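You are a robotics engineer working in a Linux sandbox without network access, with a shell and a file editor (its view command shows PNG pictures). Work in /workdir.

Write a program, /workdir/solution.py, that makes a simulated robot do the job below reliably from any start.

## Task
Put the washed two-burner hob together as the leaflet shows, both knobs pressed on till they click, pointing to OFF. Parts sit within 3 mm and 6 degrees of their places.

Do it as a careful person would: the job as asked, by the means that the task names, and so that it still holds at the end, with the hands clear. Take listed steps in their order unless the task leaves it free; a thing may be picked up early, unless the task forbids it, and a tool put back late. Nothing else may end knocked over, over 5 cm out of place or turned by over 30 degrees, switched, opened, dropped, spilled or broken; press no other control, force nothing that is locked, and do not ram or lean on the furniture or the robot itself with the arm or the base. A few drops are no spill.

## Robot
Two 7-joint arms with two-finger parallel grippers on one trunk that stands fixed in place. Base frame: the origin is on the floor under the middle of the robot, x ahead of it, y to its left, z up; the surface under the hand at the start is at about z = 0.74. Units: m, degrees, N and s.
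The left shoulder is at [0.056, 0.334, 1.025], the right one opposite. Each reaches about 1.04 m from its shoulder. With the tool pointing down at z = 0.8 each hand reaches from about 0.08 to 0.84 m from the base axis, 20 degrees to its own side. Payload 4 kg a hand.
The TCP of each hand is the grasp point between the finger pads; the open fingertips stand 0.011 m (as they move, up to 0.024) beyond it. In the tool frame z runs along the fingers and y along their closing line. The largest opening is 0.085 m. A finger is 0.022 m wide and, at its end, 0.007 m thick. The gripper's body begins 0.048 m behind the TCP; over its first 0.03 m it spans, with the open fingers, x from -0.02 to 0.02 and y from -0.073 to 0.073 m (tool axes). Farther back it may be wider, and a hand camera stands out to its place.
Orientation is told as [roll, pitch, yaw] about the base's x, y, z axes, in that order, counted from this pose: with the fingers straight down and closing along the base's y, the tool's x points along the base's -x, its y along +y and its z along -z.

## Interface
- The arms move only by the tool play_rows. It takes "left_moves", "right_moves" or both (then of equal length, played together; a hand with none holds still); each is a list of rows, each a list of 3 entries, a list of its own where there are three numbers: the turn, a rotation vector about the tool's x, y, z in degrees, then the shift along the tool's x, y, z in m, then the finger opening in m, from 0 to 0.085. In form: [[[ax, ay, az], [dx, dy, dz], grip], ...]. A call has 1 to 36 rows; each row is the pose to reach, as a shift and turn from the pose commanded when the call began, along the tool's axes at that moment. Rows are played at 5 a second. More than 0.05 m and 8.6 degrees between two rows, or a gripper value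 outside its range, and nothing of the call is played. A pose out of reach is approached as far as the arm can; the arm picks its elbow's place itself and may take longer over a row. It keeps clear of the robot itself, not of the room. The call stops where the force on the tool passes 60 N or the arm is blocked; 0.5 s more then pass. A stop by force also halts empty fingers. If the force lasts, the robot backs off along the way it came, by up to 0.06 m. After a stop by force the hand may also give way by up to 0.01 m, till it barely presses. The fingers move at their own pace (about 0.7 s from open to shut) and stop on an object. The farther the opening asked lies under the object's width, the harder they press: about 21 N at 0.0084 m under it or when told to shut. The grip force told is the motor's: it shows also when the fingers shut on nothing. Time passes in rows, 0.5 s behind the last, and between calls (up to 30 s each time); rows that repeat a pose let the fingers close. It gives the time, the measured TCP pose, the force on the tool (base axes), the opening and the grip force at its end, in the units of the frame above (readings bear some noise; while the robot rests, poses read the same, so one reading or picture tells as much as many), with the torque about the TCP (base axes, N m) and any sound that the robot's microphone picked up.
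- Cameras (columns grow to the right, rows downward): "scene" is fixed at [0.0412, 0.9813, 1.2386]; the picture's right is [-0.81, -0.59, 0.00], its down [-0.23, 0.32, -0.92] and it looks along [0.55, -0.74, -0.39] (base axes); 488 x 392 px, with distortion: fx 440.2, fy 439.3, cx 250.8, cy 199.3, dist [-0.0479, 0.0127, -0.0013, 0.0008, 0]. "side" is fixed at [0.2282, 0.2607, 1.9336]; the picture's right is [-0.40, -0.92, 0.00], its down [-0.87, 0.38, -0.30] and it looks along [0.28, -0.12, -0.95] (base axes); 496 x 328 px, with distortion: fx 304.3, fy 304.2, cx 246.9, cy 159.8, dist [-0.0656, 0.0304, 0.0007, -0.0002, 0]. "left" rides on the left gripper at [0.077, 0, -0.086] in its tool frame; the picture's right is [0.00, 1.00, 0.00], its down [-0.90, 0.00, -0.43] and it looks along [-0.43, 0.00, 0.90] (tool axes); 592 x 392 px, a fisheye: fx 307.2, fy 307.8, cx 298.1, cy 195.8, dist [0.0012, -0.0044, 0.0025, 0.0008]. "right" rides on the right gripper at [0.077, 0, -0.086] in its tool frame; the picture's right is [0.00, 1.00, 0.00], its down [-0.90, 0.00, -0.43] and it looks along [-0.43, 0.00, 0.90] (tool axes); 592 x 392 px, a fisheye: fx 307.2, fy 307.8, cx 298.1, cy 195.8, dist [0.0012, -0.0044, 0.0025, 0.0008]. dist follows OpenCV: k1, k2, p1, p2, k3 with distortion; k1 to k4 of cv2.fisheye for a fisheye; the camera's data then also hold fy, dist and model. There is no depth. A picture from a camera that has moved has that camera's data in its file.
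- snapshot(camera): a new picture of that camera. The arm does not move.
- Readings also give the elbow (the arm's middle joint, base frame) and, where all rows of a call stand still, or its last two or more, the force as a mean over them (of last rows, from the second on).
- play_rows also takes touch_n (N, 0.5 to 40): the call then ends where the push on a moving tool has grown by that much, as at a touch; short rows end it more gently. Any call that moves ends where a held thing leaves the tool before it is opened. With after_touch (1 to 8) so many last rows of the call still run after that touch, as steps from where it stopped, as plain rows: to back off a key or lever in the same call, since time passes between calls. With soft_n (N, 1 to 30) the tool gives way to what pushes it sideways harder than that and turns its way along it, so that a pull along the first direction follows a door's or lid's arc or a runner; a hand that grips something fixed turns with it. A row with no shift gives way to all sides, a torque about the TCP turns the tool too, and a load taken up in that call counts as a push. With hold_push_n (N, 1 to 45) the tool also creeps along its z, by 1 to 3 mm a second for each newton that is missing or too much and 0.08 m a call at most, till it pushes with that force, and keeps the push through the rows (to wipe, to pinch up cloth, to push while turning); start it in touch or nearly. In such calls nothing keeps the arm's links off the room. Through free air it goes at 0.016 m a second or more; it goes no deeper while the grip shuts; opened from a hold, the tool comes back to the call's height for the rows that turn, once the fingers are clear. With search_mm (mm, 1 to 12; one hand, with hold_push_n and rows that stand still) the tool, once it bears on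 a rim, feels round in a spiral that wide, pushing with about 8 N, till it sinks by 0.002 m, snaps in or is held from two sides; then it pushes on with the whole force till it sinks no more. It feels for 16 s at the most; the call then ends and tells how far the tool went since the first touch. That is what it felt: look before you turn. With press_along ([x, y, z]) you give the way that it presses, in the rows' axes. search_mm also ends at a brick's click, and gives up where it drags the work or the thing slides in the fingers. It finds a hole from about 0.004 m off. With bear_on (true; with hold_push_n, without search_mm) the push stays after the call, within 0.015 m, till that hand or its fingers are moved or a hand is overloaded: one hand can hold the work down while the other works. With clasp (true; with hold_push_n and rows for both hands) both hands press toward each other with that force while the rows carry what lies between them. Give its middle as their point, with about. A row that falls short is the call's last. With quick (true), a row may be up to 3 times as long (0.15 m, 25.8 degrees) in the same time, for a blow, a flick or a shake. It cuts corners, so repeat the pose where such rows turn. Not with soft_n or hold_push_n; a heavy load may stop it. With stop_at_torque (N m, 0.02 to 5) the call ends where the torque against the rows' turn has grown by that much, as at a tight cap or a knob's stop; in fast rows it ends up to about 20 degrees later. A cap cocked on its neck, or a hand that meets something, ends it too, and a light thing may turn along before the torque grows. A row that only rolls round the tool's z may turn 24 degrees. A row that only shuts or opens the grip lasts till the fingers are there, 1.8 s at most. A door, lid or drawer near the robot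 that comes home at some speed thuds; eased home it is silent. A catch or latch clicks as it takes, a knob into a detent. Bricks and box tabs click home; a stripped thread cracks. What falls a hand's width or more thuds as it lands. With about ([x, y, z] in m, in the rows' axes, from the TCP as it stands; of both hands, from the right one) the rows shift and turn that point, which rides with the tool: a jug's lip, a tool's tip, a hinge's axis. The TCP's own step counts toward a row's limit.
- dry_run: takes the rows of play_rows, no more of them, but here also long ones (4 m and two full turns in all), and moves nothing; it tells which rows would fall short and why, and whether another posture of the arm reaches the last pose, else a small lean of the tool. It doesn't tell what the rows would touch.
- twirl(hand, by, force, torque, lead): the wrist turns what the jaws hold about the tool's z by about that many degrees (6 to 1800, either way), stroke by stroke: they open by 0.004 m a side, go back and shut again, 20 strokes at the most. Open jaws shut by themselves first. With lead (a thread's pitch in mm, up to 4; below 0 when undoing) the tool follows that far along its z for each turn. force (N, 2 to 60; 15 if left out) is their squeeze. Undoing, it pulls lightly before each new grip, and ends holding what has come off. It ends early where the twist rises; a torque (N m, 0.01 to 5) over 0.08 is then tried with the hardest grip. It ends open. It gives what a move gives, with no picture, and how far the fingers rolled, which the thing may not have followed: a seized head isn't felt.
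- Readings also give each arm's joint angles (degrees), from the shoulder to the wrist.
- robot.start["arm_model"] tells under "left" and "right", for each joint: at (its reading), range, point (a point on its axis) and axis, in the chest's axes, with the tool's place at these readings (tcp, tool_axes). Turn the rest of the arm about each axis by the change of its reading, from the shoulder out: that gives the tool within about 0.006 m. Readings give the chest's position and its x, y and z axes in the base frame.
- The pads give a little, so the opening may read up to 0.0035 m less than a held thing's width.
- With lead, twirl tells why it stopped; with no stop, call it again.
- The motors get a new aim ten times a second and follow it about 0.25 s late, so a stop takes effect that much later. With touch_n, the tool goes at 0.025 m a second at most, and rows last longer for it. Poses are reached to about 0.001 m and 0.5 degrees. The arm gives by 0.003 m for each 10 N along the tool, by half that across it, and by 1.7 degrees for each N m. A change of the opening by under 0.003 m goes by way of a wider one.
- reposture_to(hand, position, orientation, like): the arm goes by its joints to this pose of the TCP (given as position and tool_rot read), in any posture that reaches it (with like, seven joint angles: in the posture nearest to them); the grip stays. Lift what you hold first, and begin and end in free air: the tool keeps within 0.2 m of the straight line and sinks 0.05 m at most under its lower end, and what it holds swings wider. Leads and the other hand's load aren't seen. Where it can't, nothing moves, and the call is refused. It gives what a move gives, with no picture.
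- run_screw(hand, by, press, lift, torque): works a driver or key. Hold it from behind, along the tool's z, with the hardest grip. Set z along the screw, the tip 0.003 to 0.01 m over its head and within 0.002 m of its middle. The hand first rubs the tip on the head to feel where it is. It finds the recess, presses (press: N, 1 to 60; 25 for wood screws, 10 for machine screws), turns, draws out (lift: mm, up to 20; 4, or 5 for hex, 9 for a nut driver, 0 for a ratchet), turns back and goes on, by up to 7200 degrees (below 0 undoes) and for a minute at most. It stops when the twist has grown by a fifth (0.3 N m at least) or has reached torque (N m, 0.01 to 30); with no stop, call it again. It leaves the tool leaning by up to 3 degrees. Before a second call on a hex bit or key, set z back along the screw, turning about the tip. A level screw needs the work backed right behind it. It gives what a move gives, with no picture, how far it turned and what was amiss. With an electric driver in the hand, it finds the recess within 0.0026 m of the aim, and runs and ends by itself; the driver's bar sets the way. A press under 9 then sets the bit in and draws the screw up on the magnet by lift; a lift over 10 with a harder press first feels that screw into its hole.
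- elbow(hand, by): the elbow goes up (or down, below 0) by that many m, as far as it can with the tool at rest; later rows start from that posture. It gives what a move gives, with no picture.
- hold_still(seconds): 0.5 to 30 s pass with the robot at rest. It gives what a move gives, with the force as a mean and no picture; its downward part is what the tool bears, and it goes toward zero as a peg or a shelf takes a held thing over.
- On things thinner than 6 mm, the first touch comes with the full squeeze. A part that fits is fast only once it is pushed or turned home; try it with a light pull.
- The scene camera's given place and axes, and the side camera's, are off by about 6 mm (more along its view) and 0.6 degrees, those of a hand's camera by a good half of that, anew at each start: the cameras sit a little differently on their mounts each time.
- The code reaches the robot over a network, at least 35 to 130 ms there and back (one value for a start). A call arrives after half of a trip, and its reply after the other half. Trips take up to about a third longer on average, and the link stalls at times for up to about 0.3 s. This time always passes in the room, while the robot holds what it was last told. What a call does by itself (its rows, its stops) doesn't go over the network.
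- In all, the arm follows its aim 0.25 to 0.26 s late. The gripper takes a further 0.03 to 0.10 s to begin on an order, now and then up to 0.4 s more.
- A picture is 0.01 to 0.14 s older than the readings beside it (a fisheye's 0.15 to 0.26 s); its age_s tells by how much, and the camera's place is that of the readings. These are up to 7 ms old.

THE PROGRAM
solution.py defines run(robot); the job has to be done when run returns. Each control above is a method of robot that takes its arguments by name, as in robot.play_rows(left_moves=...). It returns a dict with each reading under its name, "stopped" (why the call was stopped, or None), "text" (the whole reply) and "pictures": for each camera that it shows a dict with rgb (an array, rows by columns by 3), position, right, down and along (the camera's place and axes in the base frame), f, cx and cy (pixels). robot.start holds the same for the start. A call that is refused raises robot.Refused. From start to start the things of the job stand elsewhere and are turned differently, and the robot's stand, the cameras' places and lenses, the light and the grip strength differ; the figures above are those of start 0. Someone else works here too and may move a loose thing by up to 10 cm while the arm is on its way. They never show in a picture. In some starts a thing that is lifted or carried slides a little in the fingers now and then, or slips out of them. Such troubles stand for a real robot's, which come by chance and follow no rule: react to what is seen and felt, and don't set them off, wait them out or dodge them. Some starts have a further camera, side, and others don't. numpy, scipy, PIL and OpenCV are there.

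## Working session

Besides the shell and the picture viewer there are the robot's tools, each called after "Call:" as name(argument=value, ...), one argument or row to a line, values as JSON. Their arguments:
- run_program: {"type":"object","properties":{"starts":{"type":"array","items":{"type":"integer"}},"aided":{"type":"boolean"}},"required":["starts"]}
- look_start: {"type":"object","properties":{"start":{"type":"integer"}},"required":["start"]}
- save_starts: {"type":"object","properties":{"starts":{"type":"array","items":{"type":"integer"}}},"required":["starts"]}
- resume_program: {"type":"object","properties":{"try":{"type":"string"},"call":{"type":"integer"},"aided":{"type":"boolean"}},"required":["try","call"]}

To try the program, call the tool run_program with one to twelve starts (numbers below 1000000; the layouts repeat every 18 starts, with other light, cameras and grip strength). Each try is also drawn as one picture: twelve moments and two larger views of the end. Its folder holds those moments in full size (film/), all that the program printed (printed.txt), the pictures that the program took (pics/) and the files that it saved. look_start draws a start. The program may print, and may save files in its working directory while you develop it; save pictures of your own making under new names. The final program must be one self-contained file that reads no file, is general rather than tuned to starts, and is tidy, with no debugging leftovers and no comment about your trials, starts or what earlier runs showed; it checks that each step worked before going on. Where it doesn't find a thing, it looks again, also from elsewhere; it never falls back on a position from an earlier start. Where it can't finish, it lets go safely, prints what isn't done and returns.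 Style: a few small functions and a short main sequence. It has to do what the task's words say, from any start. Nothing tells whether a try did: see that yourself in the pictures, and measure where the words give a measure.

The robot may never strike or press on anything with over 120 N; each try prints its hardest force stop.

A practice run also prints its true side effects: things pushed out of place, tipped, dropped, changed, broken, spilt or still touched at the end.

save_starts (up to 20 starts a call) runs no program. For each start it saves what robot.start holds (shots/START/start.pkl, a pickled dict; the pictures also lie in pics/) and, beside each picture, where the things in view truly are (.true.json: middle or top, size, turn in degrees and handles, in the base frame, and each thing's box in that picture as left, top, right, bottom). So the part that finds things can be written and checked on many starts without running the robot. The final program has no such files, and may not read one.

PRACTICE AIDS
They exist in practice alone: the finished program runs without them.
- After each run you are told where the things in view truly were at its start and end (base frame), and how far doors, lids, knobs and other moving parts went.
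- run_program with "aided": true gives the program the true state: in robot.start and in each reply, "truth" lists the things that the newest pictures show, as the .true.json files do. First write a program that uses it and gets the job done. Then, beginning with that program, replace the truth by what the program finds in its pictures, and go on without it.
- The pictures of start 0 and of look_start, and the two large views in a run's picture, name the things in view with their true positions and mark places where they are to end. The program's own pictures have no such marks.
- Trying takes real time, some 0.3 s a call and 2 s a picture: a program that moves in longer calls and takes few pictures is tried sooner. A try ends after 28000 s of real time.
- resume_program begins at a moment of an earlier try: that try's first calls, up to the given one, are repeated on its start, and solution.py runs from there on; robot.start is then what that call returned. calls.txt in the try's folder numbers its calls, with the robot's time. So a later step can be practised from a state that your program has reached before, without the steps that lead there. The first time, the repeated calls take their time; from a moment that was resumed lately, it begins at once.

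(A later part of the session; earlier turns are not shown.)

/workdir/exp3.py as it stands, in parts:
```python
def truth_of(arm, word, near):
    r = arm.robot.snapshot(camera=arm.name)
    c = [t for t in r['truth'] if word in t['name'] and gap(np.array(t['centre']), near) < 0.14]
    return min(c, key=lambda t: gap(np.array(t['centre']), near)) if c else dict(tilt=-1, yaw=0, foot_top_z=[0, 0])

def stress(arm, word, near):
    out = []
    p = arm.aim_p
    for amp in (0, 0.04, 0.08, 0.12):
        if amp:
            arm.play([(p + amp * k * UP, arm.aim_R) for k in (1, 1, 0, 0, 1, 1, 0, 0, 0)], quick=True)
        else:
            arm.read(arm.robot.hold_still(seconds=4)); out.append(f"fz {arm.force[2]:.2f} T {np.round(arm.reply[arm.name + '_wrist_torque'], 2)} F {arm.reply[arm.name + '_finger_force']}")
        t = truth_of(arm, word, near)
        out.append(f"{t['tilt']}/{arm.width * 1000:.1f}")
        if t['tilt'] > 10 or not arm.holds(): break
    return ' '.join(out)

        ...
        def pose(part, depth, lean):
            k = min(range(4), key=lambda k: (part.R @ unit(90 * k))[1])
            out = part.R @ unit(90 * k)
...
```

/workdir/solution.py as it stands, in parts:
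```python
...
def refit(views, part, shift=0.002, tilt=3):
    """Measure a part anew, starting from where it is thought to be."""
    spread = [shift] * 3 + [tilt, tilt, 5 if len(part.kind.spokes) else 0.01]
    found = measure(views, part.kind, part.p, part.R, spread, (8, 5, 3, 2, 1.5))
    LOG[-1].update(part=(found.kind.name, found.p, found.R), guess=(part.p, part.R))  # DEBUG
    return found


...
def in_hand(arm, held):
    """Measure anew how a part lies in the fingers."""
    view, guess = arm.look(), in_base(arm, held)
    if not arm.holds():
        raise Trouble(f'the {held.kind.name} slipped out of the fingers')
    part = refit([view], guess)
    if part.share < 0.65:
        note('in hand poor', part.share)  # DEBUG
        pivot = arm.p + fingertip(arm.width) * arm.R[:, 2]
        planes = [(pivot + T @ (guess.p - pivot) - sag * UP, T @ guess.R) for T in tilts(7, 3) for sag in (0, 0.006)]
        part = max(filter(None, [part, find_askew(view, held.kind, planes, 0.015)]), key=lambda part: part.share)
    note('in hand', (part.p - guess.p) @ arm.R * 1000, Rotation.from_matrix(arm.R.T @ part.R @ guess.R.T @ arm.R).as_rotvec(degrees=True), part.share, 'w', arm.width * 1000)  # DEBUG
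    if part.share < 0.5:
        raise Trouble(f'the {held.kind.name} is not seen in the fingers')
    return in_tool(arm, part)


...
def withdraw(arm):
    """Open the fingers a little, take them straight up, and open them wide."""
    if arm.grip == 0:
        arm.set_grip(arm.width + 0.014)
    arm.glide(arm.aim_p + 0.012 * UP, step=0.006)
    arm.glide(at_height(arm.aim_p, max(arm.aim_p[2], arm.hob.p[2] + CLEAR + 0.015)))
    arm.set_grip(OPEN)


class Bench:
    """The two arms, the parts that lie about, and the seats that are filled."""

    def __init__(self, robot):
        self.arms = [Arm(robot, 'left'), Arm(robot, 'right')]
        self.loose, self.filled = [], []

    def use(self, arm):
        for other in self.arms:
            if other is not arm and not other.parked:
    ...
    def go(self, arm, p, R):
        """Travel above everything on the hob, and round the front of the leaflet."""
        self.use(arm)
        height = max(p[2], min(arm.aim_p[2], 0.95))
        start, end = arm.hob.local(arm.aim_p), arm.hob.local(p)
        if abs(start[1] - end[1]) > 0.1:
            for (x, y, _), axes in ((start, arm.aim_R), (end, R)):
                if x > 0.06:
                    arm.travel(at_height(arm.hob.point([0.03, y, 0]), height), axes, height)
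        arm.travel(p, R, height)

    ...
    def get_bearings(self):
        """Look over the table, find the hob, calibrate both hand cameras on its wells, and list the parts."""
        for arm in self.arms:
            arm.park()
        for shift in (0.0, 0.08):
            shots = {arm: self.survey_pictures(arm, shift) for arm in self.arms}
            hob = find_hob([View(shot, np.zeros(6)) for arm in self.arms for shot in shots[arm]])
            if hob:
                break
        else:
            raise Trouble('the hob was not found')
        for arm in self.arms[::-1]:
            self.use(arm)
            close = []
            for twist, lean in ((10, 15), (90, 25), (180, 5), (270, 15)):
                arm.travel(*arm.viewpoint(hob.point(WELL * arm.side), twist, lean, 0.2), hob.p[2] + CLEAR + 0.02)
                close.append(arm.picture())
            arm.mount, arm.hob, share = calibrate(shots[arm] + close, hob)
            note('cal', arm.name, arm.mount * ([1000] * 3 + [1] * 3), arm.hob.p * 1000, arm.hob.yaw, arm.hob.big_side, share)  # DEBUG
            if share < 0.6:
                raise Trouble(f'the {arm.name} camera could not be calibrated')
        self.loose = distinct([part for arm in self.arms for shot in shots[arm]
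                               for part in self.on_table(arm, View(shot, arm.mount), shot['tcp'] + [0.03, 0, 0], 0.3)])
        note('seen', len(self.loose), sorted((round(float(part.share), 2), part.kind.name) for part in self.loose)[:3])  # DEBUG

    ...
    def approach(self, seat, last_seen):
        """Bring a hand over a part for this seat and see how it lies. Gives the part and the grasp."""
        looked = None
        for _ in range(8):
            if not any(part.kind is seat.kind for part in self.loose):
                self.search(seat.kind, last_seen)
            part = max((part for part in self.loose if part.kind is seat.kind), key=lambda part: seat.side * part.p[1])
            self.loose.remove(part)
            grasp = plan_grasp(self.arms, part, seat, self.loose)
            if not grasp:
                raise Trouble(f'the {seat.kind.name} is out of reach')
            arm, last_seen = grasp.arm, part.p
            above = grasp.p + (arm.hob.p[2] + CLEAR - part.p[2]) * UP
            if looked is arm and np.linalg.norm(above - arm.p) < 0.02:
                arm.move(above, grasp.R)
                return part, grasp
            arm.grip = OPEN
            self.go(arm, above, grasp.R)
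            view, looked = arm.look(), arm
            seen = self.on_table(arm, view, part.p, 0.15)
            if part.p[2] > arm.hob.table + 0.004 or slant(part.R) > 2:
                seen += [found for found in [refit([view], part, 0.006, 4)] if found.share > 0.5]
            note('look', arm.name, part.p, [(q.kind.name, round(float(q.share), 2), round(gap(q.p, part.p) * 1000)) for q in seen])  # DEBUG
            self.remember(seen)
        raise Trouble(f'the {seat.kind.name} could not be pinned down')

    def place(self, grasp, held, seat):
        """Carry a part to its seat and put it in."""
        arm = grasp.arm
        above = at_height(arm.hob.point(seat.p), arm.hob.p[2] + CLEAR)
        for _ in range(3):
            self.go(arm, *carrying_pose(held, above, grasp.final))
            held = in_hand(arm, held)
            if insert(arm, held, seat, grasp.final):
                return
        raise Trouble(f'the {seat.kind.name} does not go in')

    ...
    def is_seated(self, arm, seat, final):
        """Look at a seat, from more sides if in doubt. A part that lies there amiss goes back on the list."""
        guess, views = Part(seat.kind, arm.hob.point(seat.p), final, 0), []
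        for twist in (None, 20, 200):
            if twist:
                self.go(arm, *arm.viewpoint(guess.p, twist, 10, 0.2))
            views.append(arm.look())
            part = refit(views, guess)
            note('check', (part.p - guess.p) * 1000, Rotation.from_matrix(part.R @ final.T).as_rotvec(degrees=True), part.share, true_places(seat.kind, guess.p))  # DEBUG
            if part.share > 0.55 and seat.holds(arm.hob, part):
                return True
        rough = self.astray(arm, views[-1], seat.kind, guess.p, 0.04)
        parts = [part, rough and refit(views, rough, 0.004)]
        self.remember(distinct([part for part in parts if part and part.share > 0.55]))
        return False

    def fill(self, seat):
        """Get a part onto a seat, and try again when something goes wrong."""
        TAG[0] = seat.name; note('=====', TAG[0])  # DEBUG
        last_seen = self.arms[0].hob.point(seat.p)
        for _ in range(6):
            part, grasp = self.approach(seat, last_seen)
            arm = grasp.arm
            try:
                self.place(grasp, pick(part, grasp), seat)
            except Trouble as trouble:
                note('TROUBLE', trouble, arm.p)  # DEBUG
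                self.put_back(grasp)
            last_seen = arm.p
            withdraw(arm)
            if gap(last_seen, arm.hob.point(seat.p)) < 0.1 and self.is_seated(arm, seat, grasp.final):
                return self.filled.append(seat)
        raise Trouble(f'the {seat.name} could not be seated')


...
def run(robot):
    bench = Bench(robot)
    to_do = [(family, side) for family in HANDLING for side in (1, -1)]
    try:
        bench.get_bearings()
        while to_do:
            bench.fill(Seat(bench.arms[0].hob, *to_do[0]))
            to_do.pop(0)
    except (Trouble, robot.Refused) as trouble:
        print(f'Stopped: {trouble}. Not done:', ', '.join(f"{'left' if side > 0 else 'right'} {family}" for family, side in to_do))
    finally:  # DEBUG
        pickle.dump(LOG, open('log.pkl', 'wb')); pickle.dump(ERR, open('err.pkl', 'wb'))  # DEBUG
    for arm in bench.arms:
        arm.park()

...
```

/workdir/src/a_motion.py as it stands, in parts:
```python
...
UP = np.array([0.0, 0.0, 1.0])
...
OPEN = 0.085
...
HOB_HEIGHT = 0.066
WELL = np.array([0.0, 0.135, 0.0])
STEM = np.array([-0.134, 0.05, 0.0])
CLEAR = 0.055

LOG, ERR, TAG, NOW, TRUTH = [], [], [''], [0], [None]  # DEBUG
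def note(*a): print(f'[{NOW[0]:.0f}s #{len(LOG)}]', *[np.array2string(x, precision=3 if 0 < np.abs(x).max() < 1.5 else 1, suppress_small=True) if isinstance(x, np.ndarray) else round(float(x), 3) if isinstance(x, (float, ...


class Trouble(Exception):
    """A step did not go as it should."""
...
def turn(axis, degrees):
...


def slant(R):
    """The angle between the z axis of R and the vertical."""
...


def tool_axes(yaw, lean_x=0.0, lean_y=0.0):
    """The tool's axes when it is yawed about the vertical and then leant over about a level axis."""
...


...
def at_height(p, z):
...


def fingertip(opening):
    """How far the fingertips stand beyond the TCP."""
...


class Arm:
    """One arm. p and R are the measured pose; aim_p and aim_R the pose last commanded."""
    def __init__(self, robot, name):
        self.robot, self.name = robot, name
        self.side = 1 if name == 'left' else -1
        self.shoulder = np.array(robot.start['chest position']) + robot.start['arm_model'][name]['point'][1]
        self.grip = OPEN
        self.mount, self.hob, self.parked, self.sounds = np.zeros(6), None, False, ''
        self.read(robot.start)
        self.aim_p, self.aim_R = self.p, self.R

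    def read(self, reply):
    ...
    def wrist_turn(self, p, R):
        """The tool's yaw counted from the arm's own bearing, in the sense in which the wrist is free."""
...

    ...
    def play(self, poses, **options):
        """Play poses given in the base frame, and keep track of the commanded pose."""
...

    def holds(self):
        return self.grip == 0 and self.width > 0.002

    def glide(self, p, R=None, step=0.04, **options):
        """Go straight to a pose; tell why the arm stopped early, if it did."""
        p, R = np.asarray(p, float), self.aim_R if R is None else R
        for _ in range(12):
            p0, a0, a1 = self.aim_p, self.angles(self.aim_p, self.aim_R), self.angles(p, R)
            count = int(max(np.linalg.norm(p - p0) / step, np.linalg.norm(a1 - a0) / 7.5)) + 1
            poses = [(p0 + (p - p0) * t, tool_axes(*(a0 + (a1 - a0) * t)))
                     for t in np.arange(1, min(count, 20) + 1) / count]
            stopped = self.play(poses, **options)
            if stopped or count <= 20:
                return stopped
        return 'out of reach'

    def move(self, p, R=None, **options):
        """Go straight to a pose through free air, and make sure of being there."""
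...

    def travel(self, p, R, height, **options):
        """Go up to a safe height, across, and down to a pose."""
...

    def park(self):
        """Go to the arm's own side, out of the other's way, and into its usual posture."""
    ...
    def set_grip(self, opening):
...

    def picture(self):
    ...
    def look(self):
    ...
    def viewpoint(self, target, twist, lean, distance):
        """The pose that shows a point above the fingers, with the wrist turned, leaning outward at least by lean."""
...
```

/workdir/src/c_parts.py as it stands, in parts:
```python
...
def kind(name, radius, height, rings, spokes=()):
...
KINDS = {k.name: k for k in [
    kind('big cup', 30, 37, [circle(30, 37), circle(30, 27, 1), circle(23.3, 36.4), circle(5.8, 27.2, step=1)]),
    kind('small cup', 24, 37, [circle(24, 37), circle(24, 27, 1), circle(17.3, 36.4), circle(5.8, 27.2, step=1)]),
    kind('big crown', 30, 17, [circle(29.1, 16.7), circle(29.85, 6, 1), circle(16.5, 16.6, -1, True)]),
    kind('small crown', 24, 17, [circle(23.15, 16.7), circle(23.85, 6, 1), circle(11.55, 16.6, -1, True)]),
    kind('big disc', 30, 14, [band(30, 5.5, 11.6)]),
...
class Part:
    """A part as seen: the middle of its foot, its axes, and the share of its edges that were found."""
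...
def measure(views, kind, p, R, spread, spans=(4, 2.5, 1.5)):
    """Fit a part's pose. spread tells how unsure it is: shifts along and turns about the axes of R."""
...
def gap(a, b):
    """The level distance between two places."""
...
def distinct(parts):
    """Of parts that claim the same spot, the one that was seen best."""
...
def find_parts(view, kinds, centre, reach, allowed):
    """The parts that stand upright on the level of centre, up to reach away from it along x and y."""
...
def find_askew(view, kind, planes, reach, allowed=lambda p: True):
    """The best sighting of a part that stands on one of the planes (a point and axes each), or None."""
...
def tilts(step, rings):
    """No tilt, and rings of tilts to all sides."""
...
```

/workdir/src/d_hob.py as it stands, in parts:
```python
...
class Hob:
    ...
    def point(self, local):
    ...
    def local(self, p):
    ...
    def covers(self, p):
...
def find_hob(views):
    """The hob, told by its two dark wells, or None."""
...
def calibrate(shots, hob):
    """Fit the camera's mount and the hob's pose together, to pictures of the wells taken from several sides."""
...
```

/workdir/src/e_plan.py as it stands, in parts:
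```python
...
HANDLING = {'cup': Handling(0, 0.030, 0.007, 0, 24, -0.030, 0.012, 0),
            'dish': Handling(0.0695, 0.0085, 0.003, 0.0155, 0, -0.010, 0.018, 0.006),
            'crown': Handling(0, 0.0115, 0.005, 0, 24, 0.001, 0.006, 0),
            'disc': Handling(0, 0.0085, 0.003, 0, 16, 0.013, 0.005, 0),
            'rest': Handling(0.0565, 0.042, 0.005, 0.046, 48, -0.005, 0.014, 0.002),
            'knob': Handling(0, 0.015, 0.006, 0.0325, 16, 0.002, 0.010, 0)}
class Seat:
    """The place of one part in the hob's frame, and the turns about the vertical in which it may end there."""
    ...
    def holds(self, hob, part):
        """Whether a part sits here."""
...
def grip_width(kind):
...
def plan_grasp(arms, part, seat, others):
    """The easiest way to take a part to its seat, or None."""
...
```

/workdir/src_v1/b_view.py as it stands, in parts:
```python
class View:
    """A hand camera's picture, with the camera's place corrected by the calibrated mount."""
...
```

```bash
cd /workdir && sed -i "s/0.046, 48, -0.005/0.046, 56, -0.005/" src/e_plan.py && cat > src/f_job.py <<'EOF'


def refit(views, part, shift=0.002, tilt=3):
    """Measure a part anew, starting from where it is thought to be."""
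    spread = [shift] * 3 + [tilt, tilt, 5 if len(part.kind.spokes) else 0.01]
    found = measure(views, part.kind, part.p, part.R, spread, (8, 5, 3, 2, 1.5))
    LOG[-1].update(part=(found.kind.name, found.p, found.R), guess=(part.p, part.R))  # DEBUG
    return found


def measure_load(arm):
    """See how the held part lies in the fingers now."""
    view, guess = arm.look(), arm.load()
    if not arm.holds():
        raise Trouble(f'the {guess.kind.name} slipped out of the fingers')
    part = refit([view], guess)
    if part.share < 0.6:
        note('in hand poor', part.share)  # DEBUG
        pivot = arm.p + fingertip(arm.width) * arm.R[:, 2]
        planes = [(pivot + T @ (guess.p - pivot) - sag * UP, T @ guess.R) for T in tilts(7, 3) for sag in (0, 0.006)]
        part = max(filter(None, [part, find_askew(view, guess.kind, planes, 0.015)]), key=lambda part: part.share)
    note('in hand', (part.p - guess.p) @ arm.R * 1000, Rotation.from_matrix(arm.R.T @ part.R @ guess.R.T @ arm.R).as_rotvec(degrees=True), part.share, 'w', arm.width * 1000)  # DEBUG
    if part.share < 0.5 or slant(guess.R.T @ part.R) > 12:
        raise Trouble(f'the {guess.kind.name} hangs askew in the fingers')
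    arm.take(part)


def descend(part, grasp):
    """Bring the open fingers down round a part, having seen that it is still there. Gives the part as seen."""
    arm, handling = grasp.arm, HANDLING[part.kind.family]
    rise = (part.kind.height - handling.height + handling.depth + 0.012) * UP
    arm.grip = grasp.opening
    arm.move(grasp.p + rise + 0.02 * UP, grasp.R, step=0.025)
    arm.move(grasp.p + rise, step=0.005, touch_n=4)
    seen = refit([arm.look()], part, 0.002, 0.1 if slant(part.R) < 1 else 2)
    note('near', (seen.p - part.p) * 1000, seen.share)  # DEBUG
    if seen.share < 0.5 or gap(seen.p, part.p) > 0.005:
        raise Trouble(f'the {part.kind.name} is no longer where it was')
    seen.p[2] = part.p[2]
    goal = grasp.p + seen.p - part.p
    stopped = arm.glide(arm.aim_p + goal + 0.004 * UP - arm.p, step=0.004, touch_n=4)
    stopped = stopped or arm.glide(arm.aim_p + goal - arm.p, step=0.002, touch_n=4)
    note('down', bool(stopped), (arm.p - goal) * 1000, 'lean', slant(-grasp.R), 'twist', arm.wrist_turn(grasp.p, grasp.R), 'cost', grasp.cost)  # DEBUG
    if arm.p[2] - goal[2] > 0.003:
        raise Trouble(f'the fingers met something on the way down to the {part.kind.name}')
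    return seen


def feel_along_rim(arm, opening):
    """A dish is held well only where the pads lie flat on its rim, and so close furthest: feel for such a spot."""
    dish, p, R = arm.load(), arm.aim_p, arm.aim_R
    for angle in (6, -6, -12, 12, 3, -3, -9, 9):
        note('rim', arm.width * 1000)  # DEBUG
        if arm.width < grip_width(dish.kind):
            return
        arm.set_grip(opening)
        spin = turn(dish.R[:, 2], angle)
        arm.move(dish.p + spin @ (p - dish.p), spin @ R, step=0.005)
        arm.set_grip(0)


def pick(part, grasp):
    """Grip a part, see that the grip holds, and lift it clear."""
    arm, family = grasp.arm, part.kind.family
    seen = descend(part, grasp)
    arm.set_grip(0)
    arm.take(seen)
    arm.held.p[1] = ((part.p - grasp.p) @ grasp.R)[1]
    note('grip', arm.width * 1000, arm.reply[arm.name + '_finger_force'])  # DEBUG
    if abs(arm.width - grip_width(part.kind)) > 0.004:
        arm.set_grip(grasp.opening)
        raise Trouble(f'the fingers did not get hold of the {part.kind.name}')
    if family == 'dish':
        feel_along_rim(arm, grasp.opening)
        arm.move(arm.aim_p + 0.04 * UP, step=0.01)
        measure_load(arm)
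    arm.move(at_height(arm.aim_p, grasp.p[2] + arm.hob.p[2] + CLEAR - part.p[2]), step=0.02)


def insert(arm, seat, final):
    """Lower the held part into its seat, feeling for the way in if it meets a rim. Tells whether it went home."""
    family, target = seat.kind.family, arm.hob.point(seat.p)
    handling = HANDLING[family]

    def miss():
        return arm.load().p - target

    def is_home():
        return 'snap' in arm.sounds if family == 'knob' else miss()[2] < handling.release + 0.003

    def push(force, **options):
        arm.play([(arm.aim_p, arm.aim_R)] * 5, hold_push_n=force, press_along=(-UP @ arm.aim_R).tolist(), **options)
        note('push', force, options, miss() * 1000, arm.force, arm.reply['stopped'])  # DEBUG

    arm.move(*arm.carrying(target + (handling.entry + 0.012) * UP, final), step=0.015)
    measure_load(arm)
    arm.move(*arm.carrying(target + (handling.entry + 0.009) * UP, final), step=0.002)
    for rise in (0.006, 0.003):
        arm.move(arm.aim_p - miss() + (handling.entry + rise) * UP, step=0.002)
    note('above', miss() * 1000)  # DEBUG
    arm.sounds = ''
    arm.glide(arm.aim_p - miss() + (handling.release or -0.003) * UP, step=0.002, touch_n=6)
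    note('seat', bool(arm.reply['stopped']), miss() * 1000, arm.force)  # DEBUG
    if arm.holds() and not is_home():
        push(25 if family == 'knob' else 10, search_mm=3)
    if arm.holds() and not is_home() and family == 'knob':
        push(30)
    return is_home() or not arm.holds()


def withdraw(arm):
    """Open the fingers a little, take them straight up, and open them wide."""
    if arm.grip == 0:
        arm.set_grip(arm.width + 0.012)
    arm.glide(arm.aim_p + 0.012 * UP, step=0.006)
    arm.glide(at_height(arm.aim_p, max(arm.aim_p[2], arm.hob.p[2] + CLEAR + 0.025)))
    arm.set_grip(OPEN)


class Bench:
    """The two arms, the parts that lie about, and the seats that are filled."""

    def __init__(self, robot):
        self.arms = [Arm(robot, 'left'), Arm(robot, 'right')]
        self.loose, self.filled = [], []

    def use(self, arm):
        for other in self.arms:
            if other is not arm and not other.parked:
                other.park()

    def go(self, arm, p, R):
        """Travel above everything on the hob, and round the front of the leaflet."""
        self.use(arm)
        height, step = max(p[2], min(arm.aim_p[2], 0.95)), 0.025 if arm.holds() else 0.04
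        start, end = arm.hob.local(arm.aim_p), arm.hob.local(p)
        if abs(start[1] - end[1]) > 0.1:
            for (x, y, _), axes in ((start, arm.aim_R), (end, R)):
                if x > 0.06:
                    arm.travel(at_height(arm.hob.point([0.03, y, 0]), height), axes, height, step=step)
        arm.travel(p, R, height, step=step)

    def survey_pictures(self, arm, shift=0.0):
        self.use(arm)
        shots = []
        for x, y, lean in ((0.42, 0.45, 0), (0.68, 0.45, -12), (0.68, 0.15, -12), (0.42, 0.13, 0)):
            arm.travel(np.array([x - shift, arm.side * (y + shift), 1.05]), tool_axes(arm.side * 20, 0, lean), 1.0)
            shots.append(arm.picture())
        return shots

    def get_bearings(self):
        """Look over the table, find the hob, calibrate both hand cameras on its wells, and list the parts."""
        for arm in self.arms:
            arm.park()
        for shift in (0.0, 0.08):
            shots = {arm: self.survey_pictures(arm, shift) for arm in self.arms}
            hob = find_hob([View(shot, np.zeros(6)) for arm in self.arms for shot in shots[arm]])
            if hob:
                break
        else:
            raise Trouble('the hob was not found')
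        for arm in self.arms[::-1]:
            self.use(arm)
            close = []
            for twist, lean in ((10, 15), (90, 25), (180, 5), (270, 15)):
                arm.travel(*arm.viewpoint(hob.point(WELL * arm.side), twist, lean, 0.2), hob.p[2] + CLEAR + 0.02)
                close.append(arm.picture())
            arm.mount, arm.hob, share = calibrate(shots[arm] + close, hob)
            note('cal', arm.name, arm.mount * ([1000] * 3 + [1] * 3), arm.hob.p * 1000, arm.hob.yaw, arm.hob.big_side, share)  # DEBUG
            if share < 0.6:
                raise Trouble(f'the {arm.name} camera could not be calibrated')
        self.loose = distinct([part for arm in self.arms for shot in shots[arm]
                               for part in on_table(arm.hob, View(shot, arm.mount), shot['tcp'] + [0.03, 0, 0], 0.3)])
        note('seen', len(self.loose), sorted((round(float(part.share), 2), part.kind.name) for part in self.loose)[:3])  # DEBUG

    def remember(self, seen):
        self.loose = seen + [old for old in self.loose if all(gap(old.p, new.p) > 0.03 for new in seen)]

    def astray(self, hob, view, kind, centre, reach):
        """The parts of a kind that a picture shows on the hob or aslant, other than on a filled seat."""
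        taken = [hob.point(seat.p) for seat in self.filled if seat.kind.family == kind.family]

        def free(p):
            return all(gap(p, other) > 0.02 for other in taken)

        levels = np.arange(-0.03, 0.045, 0.012) if hob.covers(centre) else np.arange(-HOB_HEIGHT, -0.03, 0.012)
        planes = [(at_height(centre, hob.p[2] + z), T) for z in levels for T in tilts(10, 2)]
        found = (find_parts(view, [kind], at_height(centre, hob.p[2]), 2 * reach, lambda p: free(p) and hob.covers(p))
                 + [find_askew(view, kind, planes, reach, free)])
        note('astray', [(part.p, round(slant(part.R)), part.share) for part in found if part], true_places(kind))  # DEBUG
        return distinct(filter(None, found))

    def search(self, kind, last_seen, everywhere):
        """Look for a part that is not on the list, from further off and from two sides. Tells whether it was found."""
        hob, known = self.arms[0].hob, sum(part.kind is kind for part in self.loose)
        spots = sorted((hob.point([x, side * y, 0]) for x, y in SEARCH_SPOTS * everywhere for side in (1, -1)),
                       key=lambda spot: gap(spot, last_seen))
        for spot, twist in [(last_seen, 20), (last_seen, 200)] + [(spot, twist) for twist in (20, 200) for spot in spots]:
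            arm = self.arms[int(hob.local(spot)[1] < 0)]
            spot = at_height(spot, hob.p[2] if hob.covers(spot) else hob.table)
            self.go(arm, *arm.viewpoint(spot, twist, 5, 0.3))
            view = arm.look()
            self.remember(on_table(arm.hob, view, spot, 0.22))
            note('search', spot, twist, [q.p for q in self.loose if q.kind is kind], true_places(kind))  # DEBUG
            if sum(part.kind is kind for part in self.loose) <= known:
                self.remember(self.astray(arm.hob, view, kind, spot, 0.1))
            if sum(part.kind is kind for part in self.loose) > known:
                return True

    def approach(self, seat):
        """Bring a hand over a part for this seat and see how it lies. Gives the part and the grasp."""
        looked, last_seen = None, self.arms[0].hob.point(seat.p)
        for _ in range(8):
            if not any(part.kind is seat.kind for part in self.loose) and not self.search(seat.kind, last_seen, True):
                raise Trouble(f'no {seat.kind.name} was found')
            part = max((part for part in self.loose if part.kind is seat.kind), key=lambda part: seat.side * part.p[1])
            self.loose.remove(part)
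            grasp = plan_grasp(self.arms, part, seat, self.loose)
            if not grasp:
                raise Trouble(f'the {seat.kind.name} is out of reach')
            arm, last_seen = grasp.arm, part.p
            above = grasp.p + (arm.hob.p[2] + CLEAR - part.p[2]) * UP
            if looked is arm and np.linalg.norm(above - arm.p) < 0.02:
                arm.move(above, grasp.R)
                return part, grasp
            self.go(arm, above, grasp.R)
            view, looked = arm.look(), arm
            seen = on_table(arm.hob, view, part.p, 0.15)
            if part.p[2] > arm.hob.table + 0.004 or slant(part.R) > 2:
                seen += [found for found in [refit([view], part, 0.006, 4)] if found.share > 0.5]
            note('look', arm.name, part.p, [(q.kind.name, round(float(q.share), 2), round(gap(q.p, part.p) * 1000)) for q in seen])  # DEBUG
            self.remember(seen)
            if not any(found.kind is seat.kind and gap(found.p, part.p) < 0.11 for found in seen):
                self.search(seat.kind, last_seen, False)
                looked = None
        raise Trouble(f'the {seat.kind.name} could not be pinned down')

    def place(self, grasp, seat):
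        """Carry the held part to its seat and put it in."""
        arm = grasp.arm
        above = at_height(arm.hob.point(seat.p), arm.hob.p[2] + CLEAR)
        for _ in range(3):
            self.go(arm, *arm.carrying(above, grasp.final))
            measure_load(arm)
            if insert(arm, seat, grasp.final):
                return
        raise Trouble(f'the {seat.kind.name} does not go in')

    def put_back(self, grasp):
        """Set down what is still in the fingers where it was taken from, high enough for a part that dangles."""
        arm = grasp.arm
        if gap(arm.p, grasp.p) > 0.03:
            self.go(arm, at_height(grasp.p, arm.hob.p[2] + CLEAR + 2 * arm.held.kind.radius), grasp.R)
            arm.glide(grasp.p + arm.held.kind.radius * 2 * UP)
        arm.glide(at_height(arm.aim_p, grasp.p[2] - 0.003), step=0.005, touch_n=6)

    def is_seated(self, arm, seat, final):
        """Look at a seat, from more sides if in doubt. A part that lies there amiss goes back on the list."""
        guess, views = Part(seat.kind, arm.hob.point(seat.p), final, 0), []
        for twist in (None, 20, 200):
            if twist:
                self.go(arm, *arm.viewpoint(guess.p, twist, 10, 0.2))
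            views.append(arm.look())
            part = refit(views, guess)
            note('check', (part.p - guess.p) * 1000, Rotation.from_matrix(part.R @ final.T).as_rotvec(degrees=True), part.share, true_places(seat.kind, guess.p))  # DEBUG
            if part.share > 0.55 and seat.holds(arm.hob, part):
                return True
        parts = [part] + [refit(views, rough, 0.004) for rough in self.astray(arm.hob, views[-1], seat.kind, guess.p, 0.04)]
        self.remember(distinct([part for part in parts if part.share > 0.55]))
        return False

    def fill(self, seat):
        """Get a part onto a seat, and try again when something goes wrong."""
        TAG[0] = seat.name; note('=====', TAG[0])  # DEBUG
        for _ in range(6):
            part, grasp = self.approach(seat)
            arm, known = grasp.arm, len(self.loose)
            try:
                pick(part, grasp)
                self.place(grasp, seat)
            except Trouble as trouble:
                note('TROUBLE', trouble, arm.p)  # DEBUG
                if arm.holds():
                    self.put_back(grasp)
            last_seen = arm.load().p if arm.grip == 0 else part.p
            withdraw(arm)
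            if gap(last_seen, arm.hob.point(seat.p)) < 0.05 and self.is_seated(arm, seat, grasp.final):
                return self.filled.append(seat)
            if len(self.loose) == known:
                self.search(seat.kind, last_seen, False)
        raise Trouble(f'the {seat.name} could not be seated')

    def stand_back(self):
        """Set down whatever is held right where the hand is, and take both hands away."""
        for arm in self.arms:
            if arm.holds():
                arm.glide(at_height(arm.aim_p, arm.hob.table), step=0.005, touch_n=6)
                withdraw(arm)
            if not arm.parked:
                arm.park()


def true_places(kind, near=None):  # DEBUG
    return [(t['centre'][:2], t['foot_top_z'], t['yaw'], t['tilt']) for t in TRUTH[0] or [] if all(w in t['name'] for w in kind.name.split()) and (near is None or gap(np.array(t['centre']), near) < 0.05)]  # DEBUG


def run(robot):
    bench = Bench(robot)
    to_do = [(family, side) for family in HANDLING for side in (1, -1)]
    try:
        bench.get_bearings()
        while to_do:
            bench.fill(Seat(bench.arms[0].hob, *to_do[0]))
            to_do.pop(0)
    except (Trouble, robot.Refused) as trouble:
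        print(f'Stopped: {trouble}. Not done:', ', '.join(f"{'left' if side > 0 else 'right'} {family}" for family, side in to_do))
    finally:  # DEBUG
        pickle.dump(LOG, open('log.pkl', 'wb')); pickle.dump(ERR, open('err.pkl', 'wb'))  # DEBUG
    bench.stand_back()
    print('\n'.join(['.' * 100] * 30))  # DEBUG
EOF
python - <<'EOF'
p='/workdir/src/a_motion.py'; s=open(p).read()
s=s.replace('''    def holds(self):
        return self.grip == 0 and self.width > 0.002
''','''    def holds(self):
        return self.grip == 0 and self.width > 0.002

    def take(self, part):
        """Note how a part lies in the fingers."""
        self.held = Part(part.kind, (part.p - self.p) @ self.R, self.R.T @ part.R, part.share)

    def load(self):
        """The held part where it is now."""
        return Part(self.held.kind, self.p + self.R @ self.held.p, self.R @ self.held.R, self.held.share)

    def carrying(self, p, R):
        """The tool's pose that brings the held part to a pose."""
        axes = R @ self.held.R.T
        return p - axes @ self.held.p, axes
''')
s=s.replace("self.mount, self.hob, self.parked, self.sounds = np.zeros(6), None, False, ''","self.mount, self.hob, self.held, self.parked, self.sounds = np.zeros(6), None, None, False, ''")
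s=s.replace("CLEAR = 0.055\n","CLEAR = 0.055\nSEARCH_SPOTS = [(0.0, 0.135), (-0.13, 0.13), (-0.25, 0.15), (-0.15, 0.38), (0.1, 0.38)]\n")
open(p,'w').write(s)
p='/workdir/src/d_hob.py'; s=open(p).read()
s+='''

def on_table(hob, view, centre, reach):
    """The parts that a picture shows upright on the table."""
    return find_parts(view, KINDS.values(), at_height(centre, hob.table), reach, lambda p: not hob.covers(p))
'''
open(p,'w').write(s)
p='/workdir/src/f_job.py'; s=open(p).read()
s=s.replace("    print('\\n'.join(['.' * 100] * 30))  # DEBUG\n","")
open(p,'w').write(s)
# quiet printing: the notes go to a file
p='/workdir/src/a_motion.py'; s=open(p).read()
s=s.replace("for x in a])  # DEBUG","for x in a], file=NOTES, flush=True)  # DEBUG").replace("LOG, ERR, TAG, NOW, TRUTH = [], [], [''], [0], [None]  # DEBUG","LOG, ERR, TAG, NOW, TRUTH = [], [], [''], [0], [None]; NOTES = open('notes.txt', 'w')  # DEBUG")
open(p,'w').write(s)
EOF
cat > summ.py <<'EOF'
import sys,glob,re
for d in sorted(glob.glob('runs/'+sys.argv[1]+'*')):
    L=open(d+'/notes.txt').read().splitlines(); tag=''
    print('#####',d,L[-1].split(']')[0],open(d+'/printed.txt').read().strip()[:300])
    nchk=0
    for l in L:
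        if '=====' in l: tag=l.split('===== ')[1]; nchk=0; continue
        if '] check' in l: nchk+=1
        if re.search(r'TROUBLE|STOP|resync|search|astray|poor|\] push|HEARD (?!snap)',l) and not ('knob' in tag and re.search('push 25|it sank',l)) or ('] check' in l and nchk>1) or ('] seen' in l and 'seen 12' not in l):
            print('  ',tag,re.sub(r'np.float64|array','',l)[:230])
EOF
./build.sh
```

```text
1016 solution.py
```

Call:
run_program(
  starts=[0,3,4,15],
  aided=true,
)

```text
start 0: the program ran to its end; ended at 657 s after 446 calls; force stops 0; side effects: none; picture: runs/019_start0/film.png
truly, at the start (base frame, m): big burner cup middle [0.479, 0.561, 0.758], turned 19.0 degrees; spill dish middle [0.673, 0.562, 0.746], turned 87.0 degrees; big flame crown middle [0.461, -0.004, 0.748], turned -94.0 degrees; big burner disc middle [0.459, 0.408, 0.747], turned -116.0 degrees; pot rest middle [0.893, 0.491, 0.763], turned 169.0 degrees; small burner cup middle [0.446, -0.109, 0.758], turned -61.0 degrees; spill dish middle [0.584, -0.239, 0.746], turned -91.0 degrees; small flame crown middle [0.476, 0.311, 0.748], turned 3.0 degrees; small burner disc middle [0.447, -0.22, 0.747], turned 79.0 degrees; pot rest middle [0.792, -0.311, 0.763], turned 46.0 degrees; control knob middle [0.424, 0.084, 0.751], turned -16.0 degrees; control knob middle [0.485, 0.121, 0.751], turned -79.0 degrees; two-burner hob middle [0.671, 0.122, 0.779], turned -90.0 degrees
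truly, at the end (base frame, m): big burner cup middle [0.691, 0.257, 0.794], turned -10.0 degrees; spill dish middle [0.691, 0.258, 0.802], turned 59.0 degrees; big flame crown middle [0.692, 0.257, 0.815], turned -63.0 degrees; big burner disc middle [0.692, 0.257, 0.826], turned -131.0 degrees; pot rest middle [0.69, 0.257, 0.824], turned 180.0 degrees; small burner cup middle [0.691, -0.013, 0.794], turned -63.0 degrees; spill dish middle [0.691, -0.013, 0.802], turned -64.0 degrees; small flame crown middle [0.691, -0.013, 0.815], turned -23.0 degrees; small burner disc middle [0.691, -0.012, 0.826], turned 94.0 degrees; pot rest middle [0.692, -0.013, 0.824], turned 90.0 degrees; control knob middle [0.557, 0.072, 0.819], turned -93.0 degrees; control knob middle [0.557, 0.172, 0.82], turned -87.0 degrees

start 3: the program ran to its end; ended at 706 s after 484 calls; force stops 0; side effects: none; picture: runs/019_start3/film.png
truly, at the start (base frame, m): big burner cup middle [0.464, 0.269, 0.758], turned -167.0 degrees; spill dish middle [0.662, 0.514, 0.746], turned -78.0 degrees; big flame crown middle [0.472, 0.018, 0.748], turned -83.0 degrees; big burner disc middle [0.433, 0.438, 0.747], turned -103.0 degrees; pot rest middle [0.915, 0.52, 0.763], turned -164.0 degrees; small burner cup middle [0.452, -0.094, 0.758], turned 66.0 degrees; spill dish middle [0.589, -0.309, 0.746], turned -89.0 degrees; small flame crown middle [0.455, 0.524, 0.748], turned 114.0 degrees; small burner disc middle [0.454, -0.177, 0.747], turned 100.0 degrees; pot rest middle [0.805, -0.279, 0.763], turned 10.0 degrees; control knob middle [0.46, 0.096, 0.751], turned 109.0 degrees; control knob middle [0.482, 0.167, 0.751], turned -110.0 degrees; two-burner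 hob middle [0.671, 0.122, 0.779], turned -90.0 degrees
truly, at the end (base frame, m): big burner cup middle [0.691, 0.257, 0.794], turned -168.0 degrees; spill dish middle [0.692, 0.256, 0.802], turned -101.0 degrees; big flame crown middle [0.691, 0.256, 0.815], turned -53.0 degrees; big burner disc middle [0.692, 0.257, 0.826], turned -118.0 degrees; pot rest middle [0.691, 0.256, 0.824], turned 180.0 degrees; small burner cup middle [0.692, -0.013, 0.794], turned 65.0 degrees; spill dish middle [0.691, -0.013, 0.802], turned -62.0 degrees; small flame crown middle [0.692, -0.013, 0.815], turned 60.0 degrees; small burner disc middle [0.692, -0.012, 0.826], turned 114.0 degrees; pot rest middle [0.691, -0.012, 0.824], turned 0.0 degrees; control knob middle [0.557, 0.072, 0.819], turned -91.0 degrees; control knob middle [0.557, 0.172, 0.819], turned -91.0 degrees

start 4: the program ran to its end; ended at 683 s after 451 calls; force stops 0; side effects: none; picture: runs/019_start4/film.png
truly, at the start (base frame, m): big burner cup middle [0.354, 0.185, 0.758], turned -162.0 degrees; spill dish middle [0.509, 0.355, 0.746], turned -98.0 degrees; big flame crown middle [0.366, -0.171, 0.748], turned -87.0 degrees; big burner disc middle [0.359, 0.369, 0.747], turned -84.0 degrees; pot rest middle [0.729, 0.41, 0.763], turned -129.0 degrees; small burner cup middle [0.343, -0.29, 0.758], turned 1.0 degrees; spill dish middle [0.501, -0.411, 0.746], turned -88.0 degrees; small flame crown middle [0.355, 0.101, 0.748], turned -102.0 degrees; small burner disc middle [0.369, -0.435, 0.747], turned 41.0 degrees; pot rest middle [0.77, -0.444, 0.763], turned 84.0 degrees; control knob middle [0.347, 0.027, 0.751], turned 50.0 degrees; control knob middle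 [0.377, -0.036, 0.751], turned -57.0 degrees; two-burner hob middle [0.571, -0.027, 0.779], turned -90.0 degrees
truly, at the end (base frame, m): big burner cup middle [0.59, 0.108, 0.794], turned -160.0 degrees; spill dish middle [0.59, 0.108, 0.802], turned -116.0 degrees; big flame crown middle [0.591, 0.108, 0.815], turned -54.0 degrees; big burner disc middle [0.591, 0.107, 0.826], turned -114.0 degrees; pot rest middle [0.59, 0.107, 0.824], turned -180.0 degrees; small burner cup middle [0.591, -0.162, 0.794], turned 16.0 degrees; spill dish middle [0.59, -0.163, 0.802], turned -64.0 degrees; small flame crown middle [0.591, -0.163, 0.815], turned -149.0 degrees; small burner disc middle [0.591, -0.163, 0.826], turned 71.0 degrees; pot rest middle [0.59, -0.163, 0.824], turned 90.0 degrees; control knob middle [0.457, 0.023, 0.819], turned -90.0 degrees; control knob middle [0.457, -0.077, 0.819], turned -90.0 degrees

start 15: the program ran to its end; ended at 895 s after 572 calls; force stops 0; side effects: none; picture: runs/019_start15/film.png
truly, at the start (base frame, m): big burner cup middle [0.459, 0.194, 0.758], turned -93.0 degrees; spill dish middle [0.605, 0.364, 0.746], turned 4.0 degrees; big flame crown middle [0.453, -0.142, 0.748], turned -90.0 degrees; big burner disc middle [0.452, 0.333, 0.747], turned 3.0 degrees; pot rest middle [0.822, 0.362, 0.763], turned -92.0 degrees; small burner cup middle [0.448, -0.23, 0.758], turned -102.0 degrees; spill dish middle [0.674, -0.521, 0.746], turned -172.0 degrees; small flame crown middle [0.455, 0.096, 0.748], turned -99.0 degrees; small burner disc middle [0.512, -0.324, 0.747], turned -96.0 degrees; pot rest middle [0.93, -0.412, 0.763], turned 93.0 degrees; control knob middle [0.479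, 0.023, 0.751], turned -24.0 degrees; control knob middle [0.46, -0.053, 0.751], turned -118.0 degrees; two-burner hob middle [0.671, -0.027, 0.779], turned -90.0 degrees
truly, at the end (base frame, m): big burner cup middle [0.691, 0.108, 0.794], turned -93.0 degrees; spill dish middle [0.691, 0.107, 0.802], turned -33.0 degrees; big flame crown middle [0.691, 0.108, 0.815], turned -60.0 degrees; big burner disc middle [0.691, 0.108, 0.826], turned -12.0 degrees; pot rest middle [0.691, 0.108, 0.824], turned -89.0 degrees; small burner cup middle [0.691, -0.162, 0.794], turned -104.0 degrees; spill dish middle [0.691, -0.162, 0.802], turned -146.0 degrees; small flame crown middle [0.692, -0.161, 0.815], turned -117.0 degrees; small burner disc middle [0.692, -0.161, 0.826], turned -82.0 degrees; pot rest middle [0.69, -0.163, 0.824], turned 90.0 degrees; control knob middle [0.557, 0.023, 0.819], turned -87.0 degrees; control knob middle [0.557, -0.077, 0.819], turned -90.0 degrees
```

```bash
cd /workdir; python summ.py 019; grep -h -A14 "===== .* knob" runs/019_start0/notes.txt runs/019_start15/notes.txt | cut -c1-190; grep -h "rim" runs/019*/notes.txt | tr '\n' ' '
```

```text
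##### runs/019_start0 [650s #78 
   right small cup [200s #25] in hand poor 0.585
   left dish [242s #29] in hand poor 0.352
   left knob [610s #72] push 30 {} [ -0.2  -0.3 -10. ] [-9.4  4.3 30.4] None
   left knob [612s #72] HEARD pop
   left knob [614s #72] resync left [  1.4  -0.2 -13.4] [-0.032 -0.095  0.   ]
##### runs/019_start15 [889s #96 
   left dish [237s #28] STOP stopped in row 5 (left hand): the held thing left the tool; the commanded pose is now the measured one
   left dish [237s #28] resync left [-0.066 -0.619  0.   ] [-0.103  0.305 -0.098]
   left dish [237s #28] TROUBLE the left arm did not get to [0.545 0.399 0.81 ]: stopped in row 5 (left hand): the held thing left the tool; the commanded pose is now the measured one [0.545 0.399 0.809]
   left dish [246s #29] search [0.605 0.364 0.74 ] 20 [([0.6002324 , 0.3685714 , 0.74014944]), ([ 0.67401107, -0.52103508,  0.74077433])] [([0.6, 0.368], [0.74, 0.753], 3.0, 0), ([0.674, -0.521], [0.74, 0.753], -172.0, 0)]
   left big crown [373s #43] STOP stopped in row 7 (left hand): the held thing left the tool; the commanded pose is now the measured one
   left big crown [373s #43] resync left [-0.641  0.85   0.   ] [-0.119  0.072 -0.01 ]
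   left big crown [373s #43] TROUBLE the left arm did not get to [ 0.452 -0.143  0.886]: stopped in row 7 (left hand): the held thing left the tool; the commanded pose is now the measured one [ 0.451 -0.142  0.886]
   left big crown [390s #44] search [ 0.454 -0.142  0.74 ] 20 [([ 0.45676235, -0.14874937,  0.73962856])] [([0.457, -0.148], [0.74, 0.757], -90.0, 0)]
   right small crown [467s #51] HEARD thud
   right small crown [468s #51] STOP stopped in row 3 (right hand): the held thing left the tool; the commanded pose is now the measured one
   right small crown [468s #51] resync right [0.215 0.197 0.462] [-0.1 -0.  28.4]
   right small crown [468s #51] TROUBLE the right arm did not get to [ 0.691 -0.162  0.889]: stopped in row 3 (right hand): the held thing left the tool; the commanded pose is now the measured one [0.478 0.072 0.889]
   right small crown [487s #52] search [0.478 0.072 0.74 ] 20 [([0.45831564, 0.09710382, 0.7398845 ])] [([0.458, 0.097], [0.74, 0.757], -85.0, 0)]
   right rest [697s #74] STOP stopped in row 7 (right hand): the held thing left the tool; the commanded pose is now the measured one
   right rest [697s #74] resync right [-0.374  0.122  0.   ] [0.122 0.019 0.168]
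   right rest [697s #74] TROUBLE the right arm did not get to [ 0.883 -0.446  0.916]: stopped in row 7 (right hand): the held thing left the tool; the commanded pose is now the measured one [ 0.883 -0.446  0.917]
   right rest [710s #75] search [ 0.929 -0.412  0.74 ] 20 [([ 0.88761988, -0.45867262,  0.73951481])] [([0.691, 0.108], [0.801, 0.847], -89.0, 0), ([0.887, -0.458], [0.74, 0.786], 93.0, 0)]
   right rest [742s #77] STOP stopped in row 13 (right hand): the held thing left the tool; the commanded pose is now the measured one
   right rest [742s #77] resync right [1.3 0.3 2.6] [ 0.367 -0.467  0.565]
   right rest [742s #77] TROUBLE the right arm did not get to [ 0.644 -0.196  0.918]: stopped in row 13 (right hand): the held thing left the tool; the commanded pose is now the measured one [ 0.658 -0.242  0.92 ]
   right rest [757s #79] check [ 0.6  0.4 -3.5] [-2.5  1.9 -0.7] 0.388 []
   right rest [765s #80] check [ 1.2 -1.2 -1.6] [-4.   0.9 -0.9] 0.403 []
   right rest [765s #80] astray [] [([0.691, 0.108], [0.801, 0.847], -89.0, 0), ([0.706, -0.222], [0.8, 0.873], 90.0, 11)]
   right rest [778s #81] search [ 0.705 -0.208  0.806] 20 [] [([0.691, 0.108], [0.801, 0.847], -89.0, 0), ([0.706, -0.222], [0.8, 0.873], 90.0, 11)]
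   right rest [778s #81] astray [(([ 0.70618816, -0.21802767,  0.81339205]), 11, (0.8392857142857143))] [([0.691, 0.108], [0.801, 0.847], -89.0, 0), ([0.706, -0.222], [0.8, 0.873], 90.0, 11)]
   right rest [818s #86] check [-0.222 -0.31  -0.546] [-0.128 -0.416 -0.271] 0.753 [([0.69, -0.163], [0.801, 0.847], 90.0, 0)]
##### runs/019_start3 [698s #82 
   right dish [310s #36] in hand poor 0.439
   right small crown [386s #45] STOP stopped in row 7 (left hand): the held thing left the tool; the commanded pose is now the measured one
   right small crown [386s #45] resync left [ 0.5 -1.8  0. ] [ 0.221 -0.222 -0.203]
   right small crown [386s #45] TROUBLE the left arm did not get to [0.453 0.525 0.888]: stopped in row 7 (left hand): the held thing left the tool; the commanded pose is now the measured one [0.454 0.523 0.865]
   right small crown [394s #46] search [0.456 0.525 0.739] 20 [([0.45180515, 0.52946402, 0.7390624 ])] [([0.452, 0.528], [0.74, 0.757], 119.0, 0)]
   left knob [656s #77] check [ 0.161  0.216 -0.97 ] [-0.054  0.4   -0.155] 0.906 [([0.557, 0.172], [0.808, 0.83], -91.0, 0)]
   right knob [692s #81] push 30 {} [-0.2  0.3 -2. ] [-9.7  4.9 28.6] None
   right knob [695s #81] resync left [  0.    0.4 -17.7] [-0.207  0.455 -0.4  ]
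##### runs/019_start4 [672s #78 
   left big disc [468s #52] push 10 {'search_mm': 3} [ 0.14   0.796 -1.132] [ 3.2 -1.2  6.5] None
[568s #68] ===== left knob
[582s #69] look left [0.485 0.12  0.74 ] [('knob', 0.97, 70), ('knob', 0.97, 2)]
[589s #70] near [-2.2  0.1 -2.9] 0.714
[592s #70] down False [ 0.702 -0.136 -0.503] lean 0.011 twist 202.308 cost 0.386
[593s #70] grip 32.5 21.0
[598s #71] in hand [1.227 0.623 1.439] [-0.007  0.889 -0.566] 0.895 w 32.5
[600s #72] in hand [ 0.046  0.005 -0.155] [0.061 0.262 0.045] 0.908 w 32.5
[603s #72] above [ 0.1  0.4 12.9]
[605s #72] seat True [-0.1 -0.1  5.9] [-1.2  0.1  0.8]
[609s #72] STOP stopped in row 5 (left hand): it sank and bears again, or is held from two sides; the commanded pose is now the measured one
[609s #72] push 25 {'search_mm': 3} [-0.1 -0.4 -8.6] [-1.3  0.5  2.5] stopped in row 5 (left hand): it sank and bears again, or is held from two sides; the commanded pose is now the measured
[610s #72] HEARD snap
[610s #72] push 30 {} [ -0.2  -0.3 -10. ] [-9.4  4.3 30.4] None
[612s #72] HEARD pop
[614s #72] resync left [  1.4  -0.2 -13.4] [-0.032 -0.095  0.   ]
--
[617s #73] ===== right knob
[620s #74] look left [0.426 0.083 0.738] [('knob', 0.9, 0)]
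[628s #75] near [-0.408 -0.073  0.414] 0.769
[630s #75] down False [ 0.606  0.757 -0.066] lean 0.01 twist 183.729 cost 0.77
[632s #75] grip 32.8 20.6
[638s #76] in hand [-2.1 -1.4  0.6] [-0.1  1.2 -7.2] 0.973 w 32.0
[640s #77] in hand [-0.233 -0.191  0.084] [-0.083  0.019 -1.204] 0.973 w 32.0
[643s #77] above [-0.3 -0.6 12.7]
[645s #77] HEARD snap
[645s #77] seat True [-0.206  0.455 -0.928] [-1.7  0.4 -1.1]
[650s #78] check [-0.3  0.1 -1.7] [-1.162  0.154 -0.695] 0.946 [([0.557, 0.072], [0.808, 0.83], -93.0, 0)]
--
[818s #86] ===== left knob
[823s #87] look right [0.479 0.023 0.74 ] [('knob', 0.93, 78), ('knob', 0.89, 0)]
[830s #88] near [ 0.6  0.1 -1.6] 0.89
[833s #88] down False [-0.47  -0.26   0.366] lean 0.005 twist 49.654 cost 0.897
[834s #88] grip 32.9 27.7
[839s #89] in hand [-0.3  0.1  1.7] [-0.152  0.925  1.255] 0.974 w 32.9
[842s #90] in hand [0.13  0.075 0.189] [-0.13   0.193  0.168] 0.948 w 32.9
[845s #90] above [-0.6  0.7 13.1]
[847s #90] seat False [ 0.662 -0.908 -0.774] [-1.  -1.   2.5]
[851s #90] HEARD snap
[851s #90] STOP stopped in row 5 (right hand): it sank and bears again, or is held from two sides; the commanded pose is now the measured one
[851s #90] push 25 {'search_mm': 3} [  0.6  -0.2 -12.7] [ 0.1 -1.2  0.8] stopped in row 5 (right hand): it sank and bears again, or is held from two sides; the commanded pose is now the meas
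[856s #91] check [ 0.1 -0.  -1.5] [1.191 0.296 0.472] 0.89 [([0.557, 0.023], [0.808, 0.83], -87.0, 0)]
[856s #91] ===== right knob
[860s #92] look right [ 0.46  -0.053  0.74 ] [('knob', 0.92, 0)]
[867s #93] near [ 0.7 -0.3 -1.7] 0.945
[870s #93] down False [ 0.218 -0.676  0.544] lean 0.004 twist 77.132 cost 0.621
[872s #93] grip 31.5 28.3
[876s #94] in hand [ 2.4 -0.3  0.2] [ 0.201 -1.208  1.184] 0.784 w 31.1
[878s #95] in hand [-2.2  0.1  4.8] [-0.   1.8  1.5] 0.909 w 31.1
[882s #95] above [ 0.2 -0.4 12.9]
[884s #95] HEARD snap
[884s #95] seat True [ 0.499  0.293 -1.11 ] [0.3 0.  0.6]
[889s #96] check [ 0.2 -0.1 -1.8] [ 0.092  0.895 -0.473] 0.957 [([0.557, -0.077], [0.808, 0.83], -90.0, 0)]
[240s #28] rim 15.0 [286s #34] rim 17.0 [289s #34] rim 15.9 [292s #34] rim 16.7 [296s #34] rim 14.9 [234s #28] rim 15.0 [266s #31] rim 17.4 [270s #31] rim 15.2 [316s #37] rim 16.1 [319s #37] rim 15.0 [232s #28] rim 16.1 [235s #28] rim 17.2 [239s #28] rim 14.8 [284s #34] rim 16.6 [287s #34] rim 15.5 [290s #34] rim 17.1 [294s #34] rim 16.9 [298s #34] rim 17.1 [301s #34] rim 14.4 [240s #28] rim 17.7 [244s #28] rim 16.3 [247s #28] rim 16.7 [250s #28] rim 15.1 [296s #34] rim 16.9 [299s #34] rim 15.1 
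```

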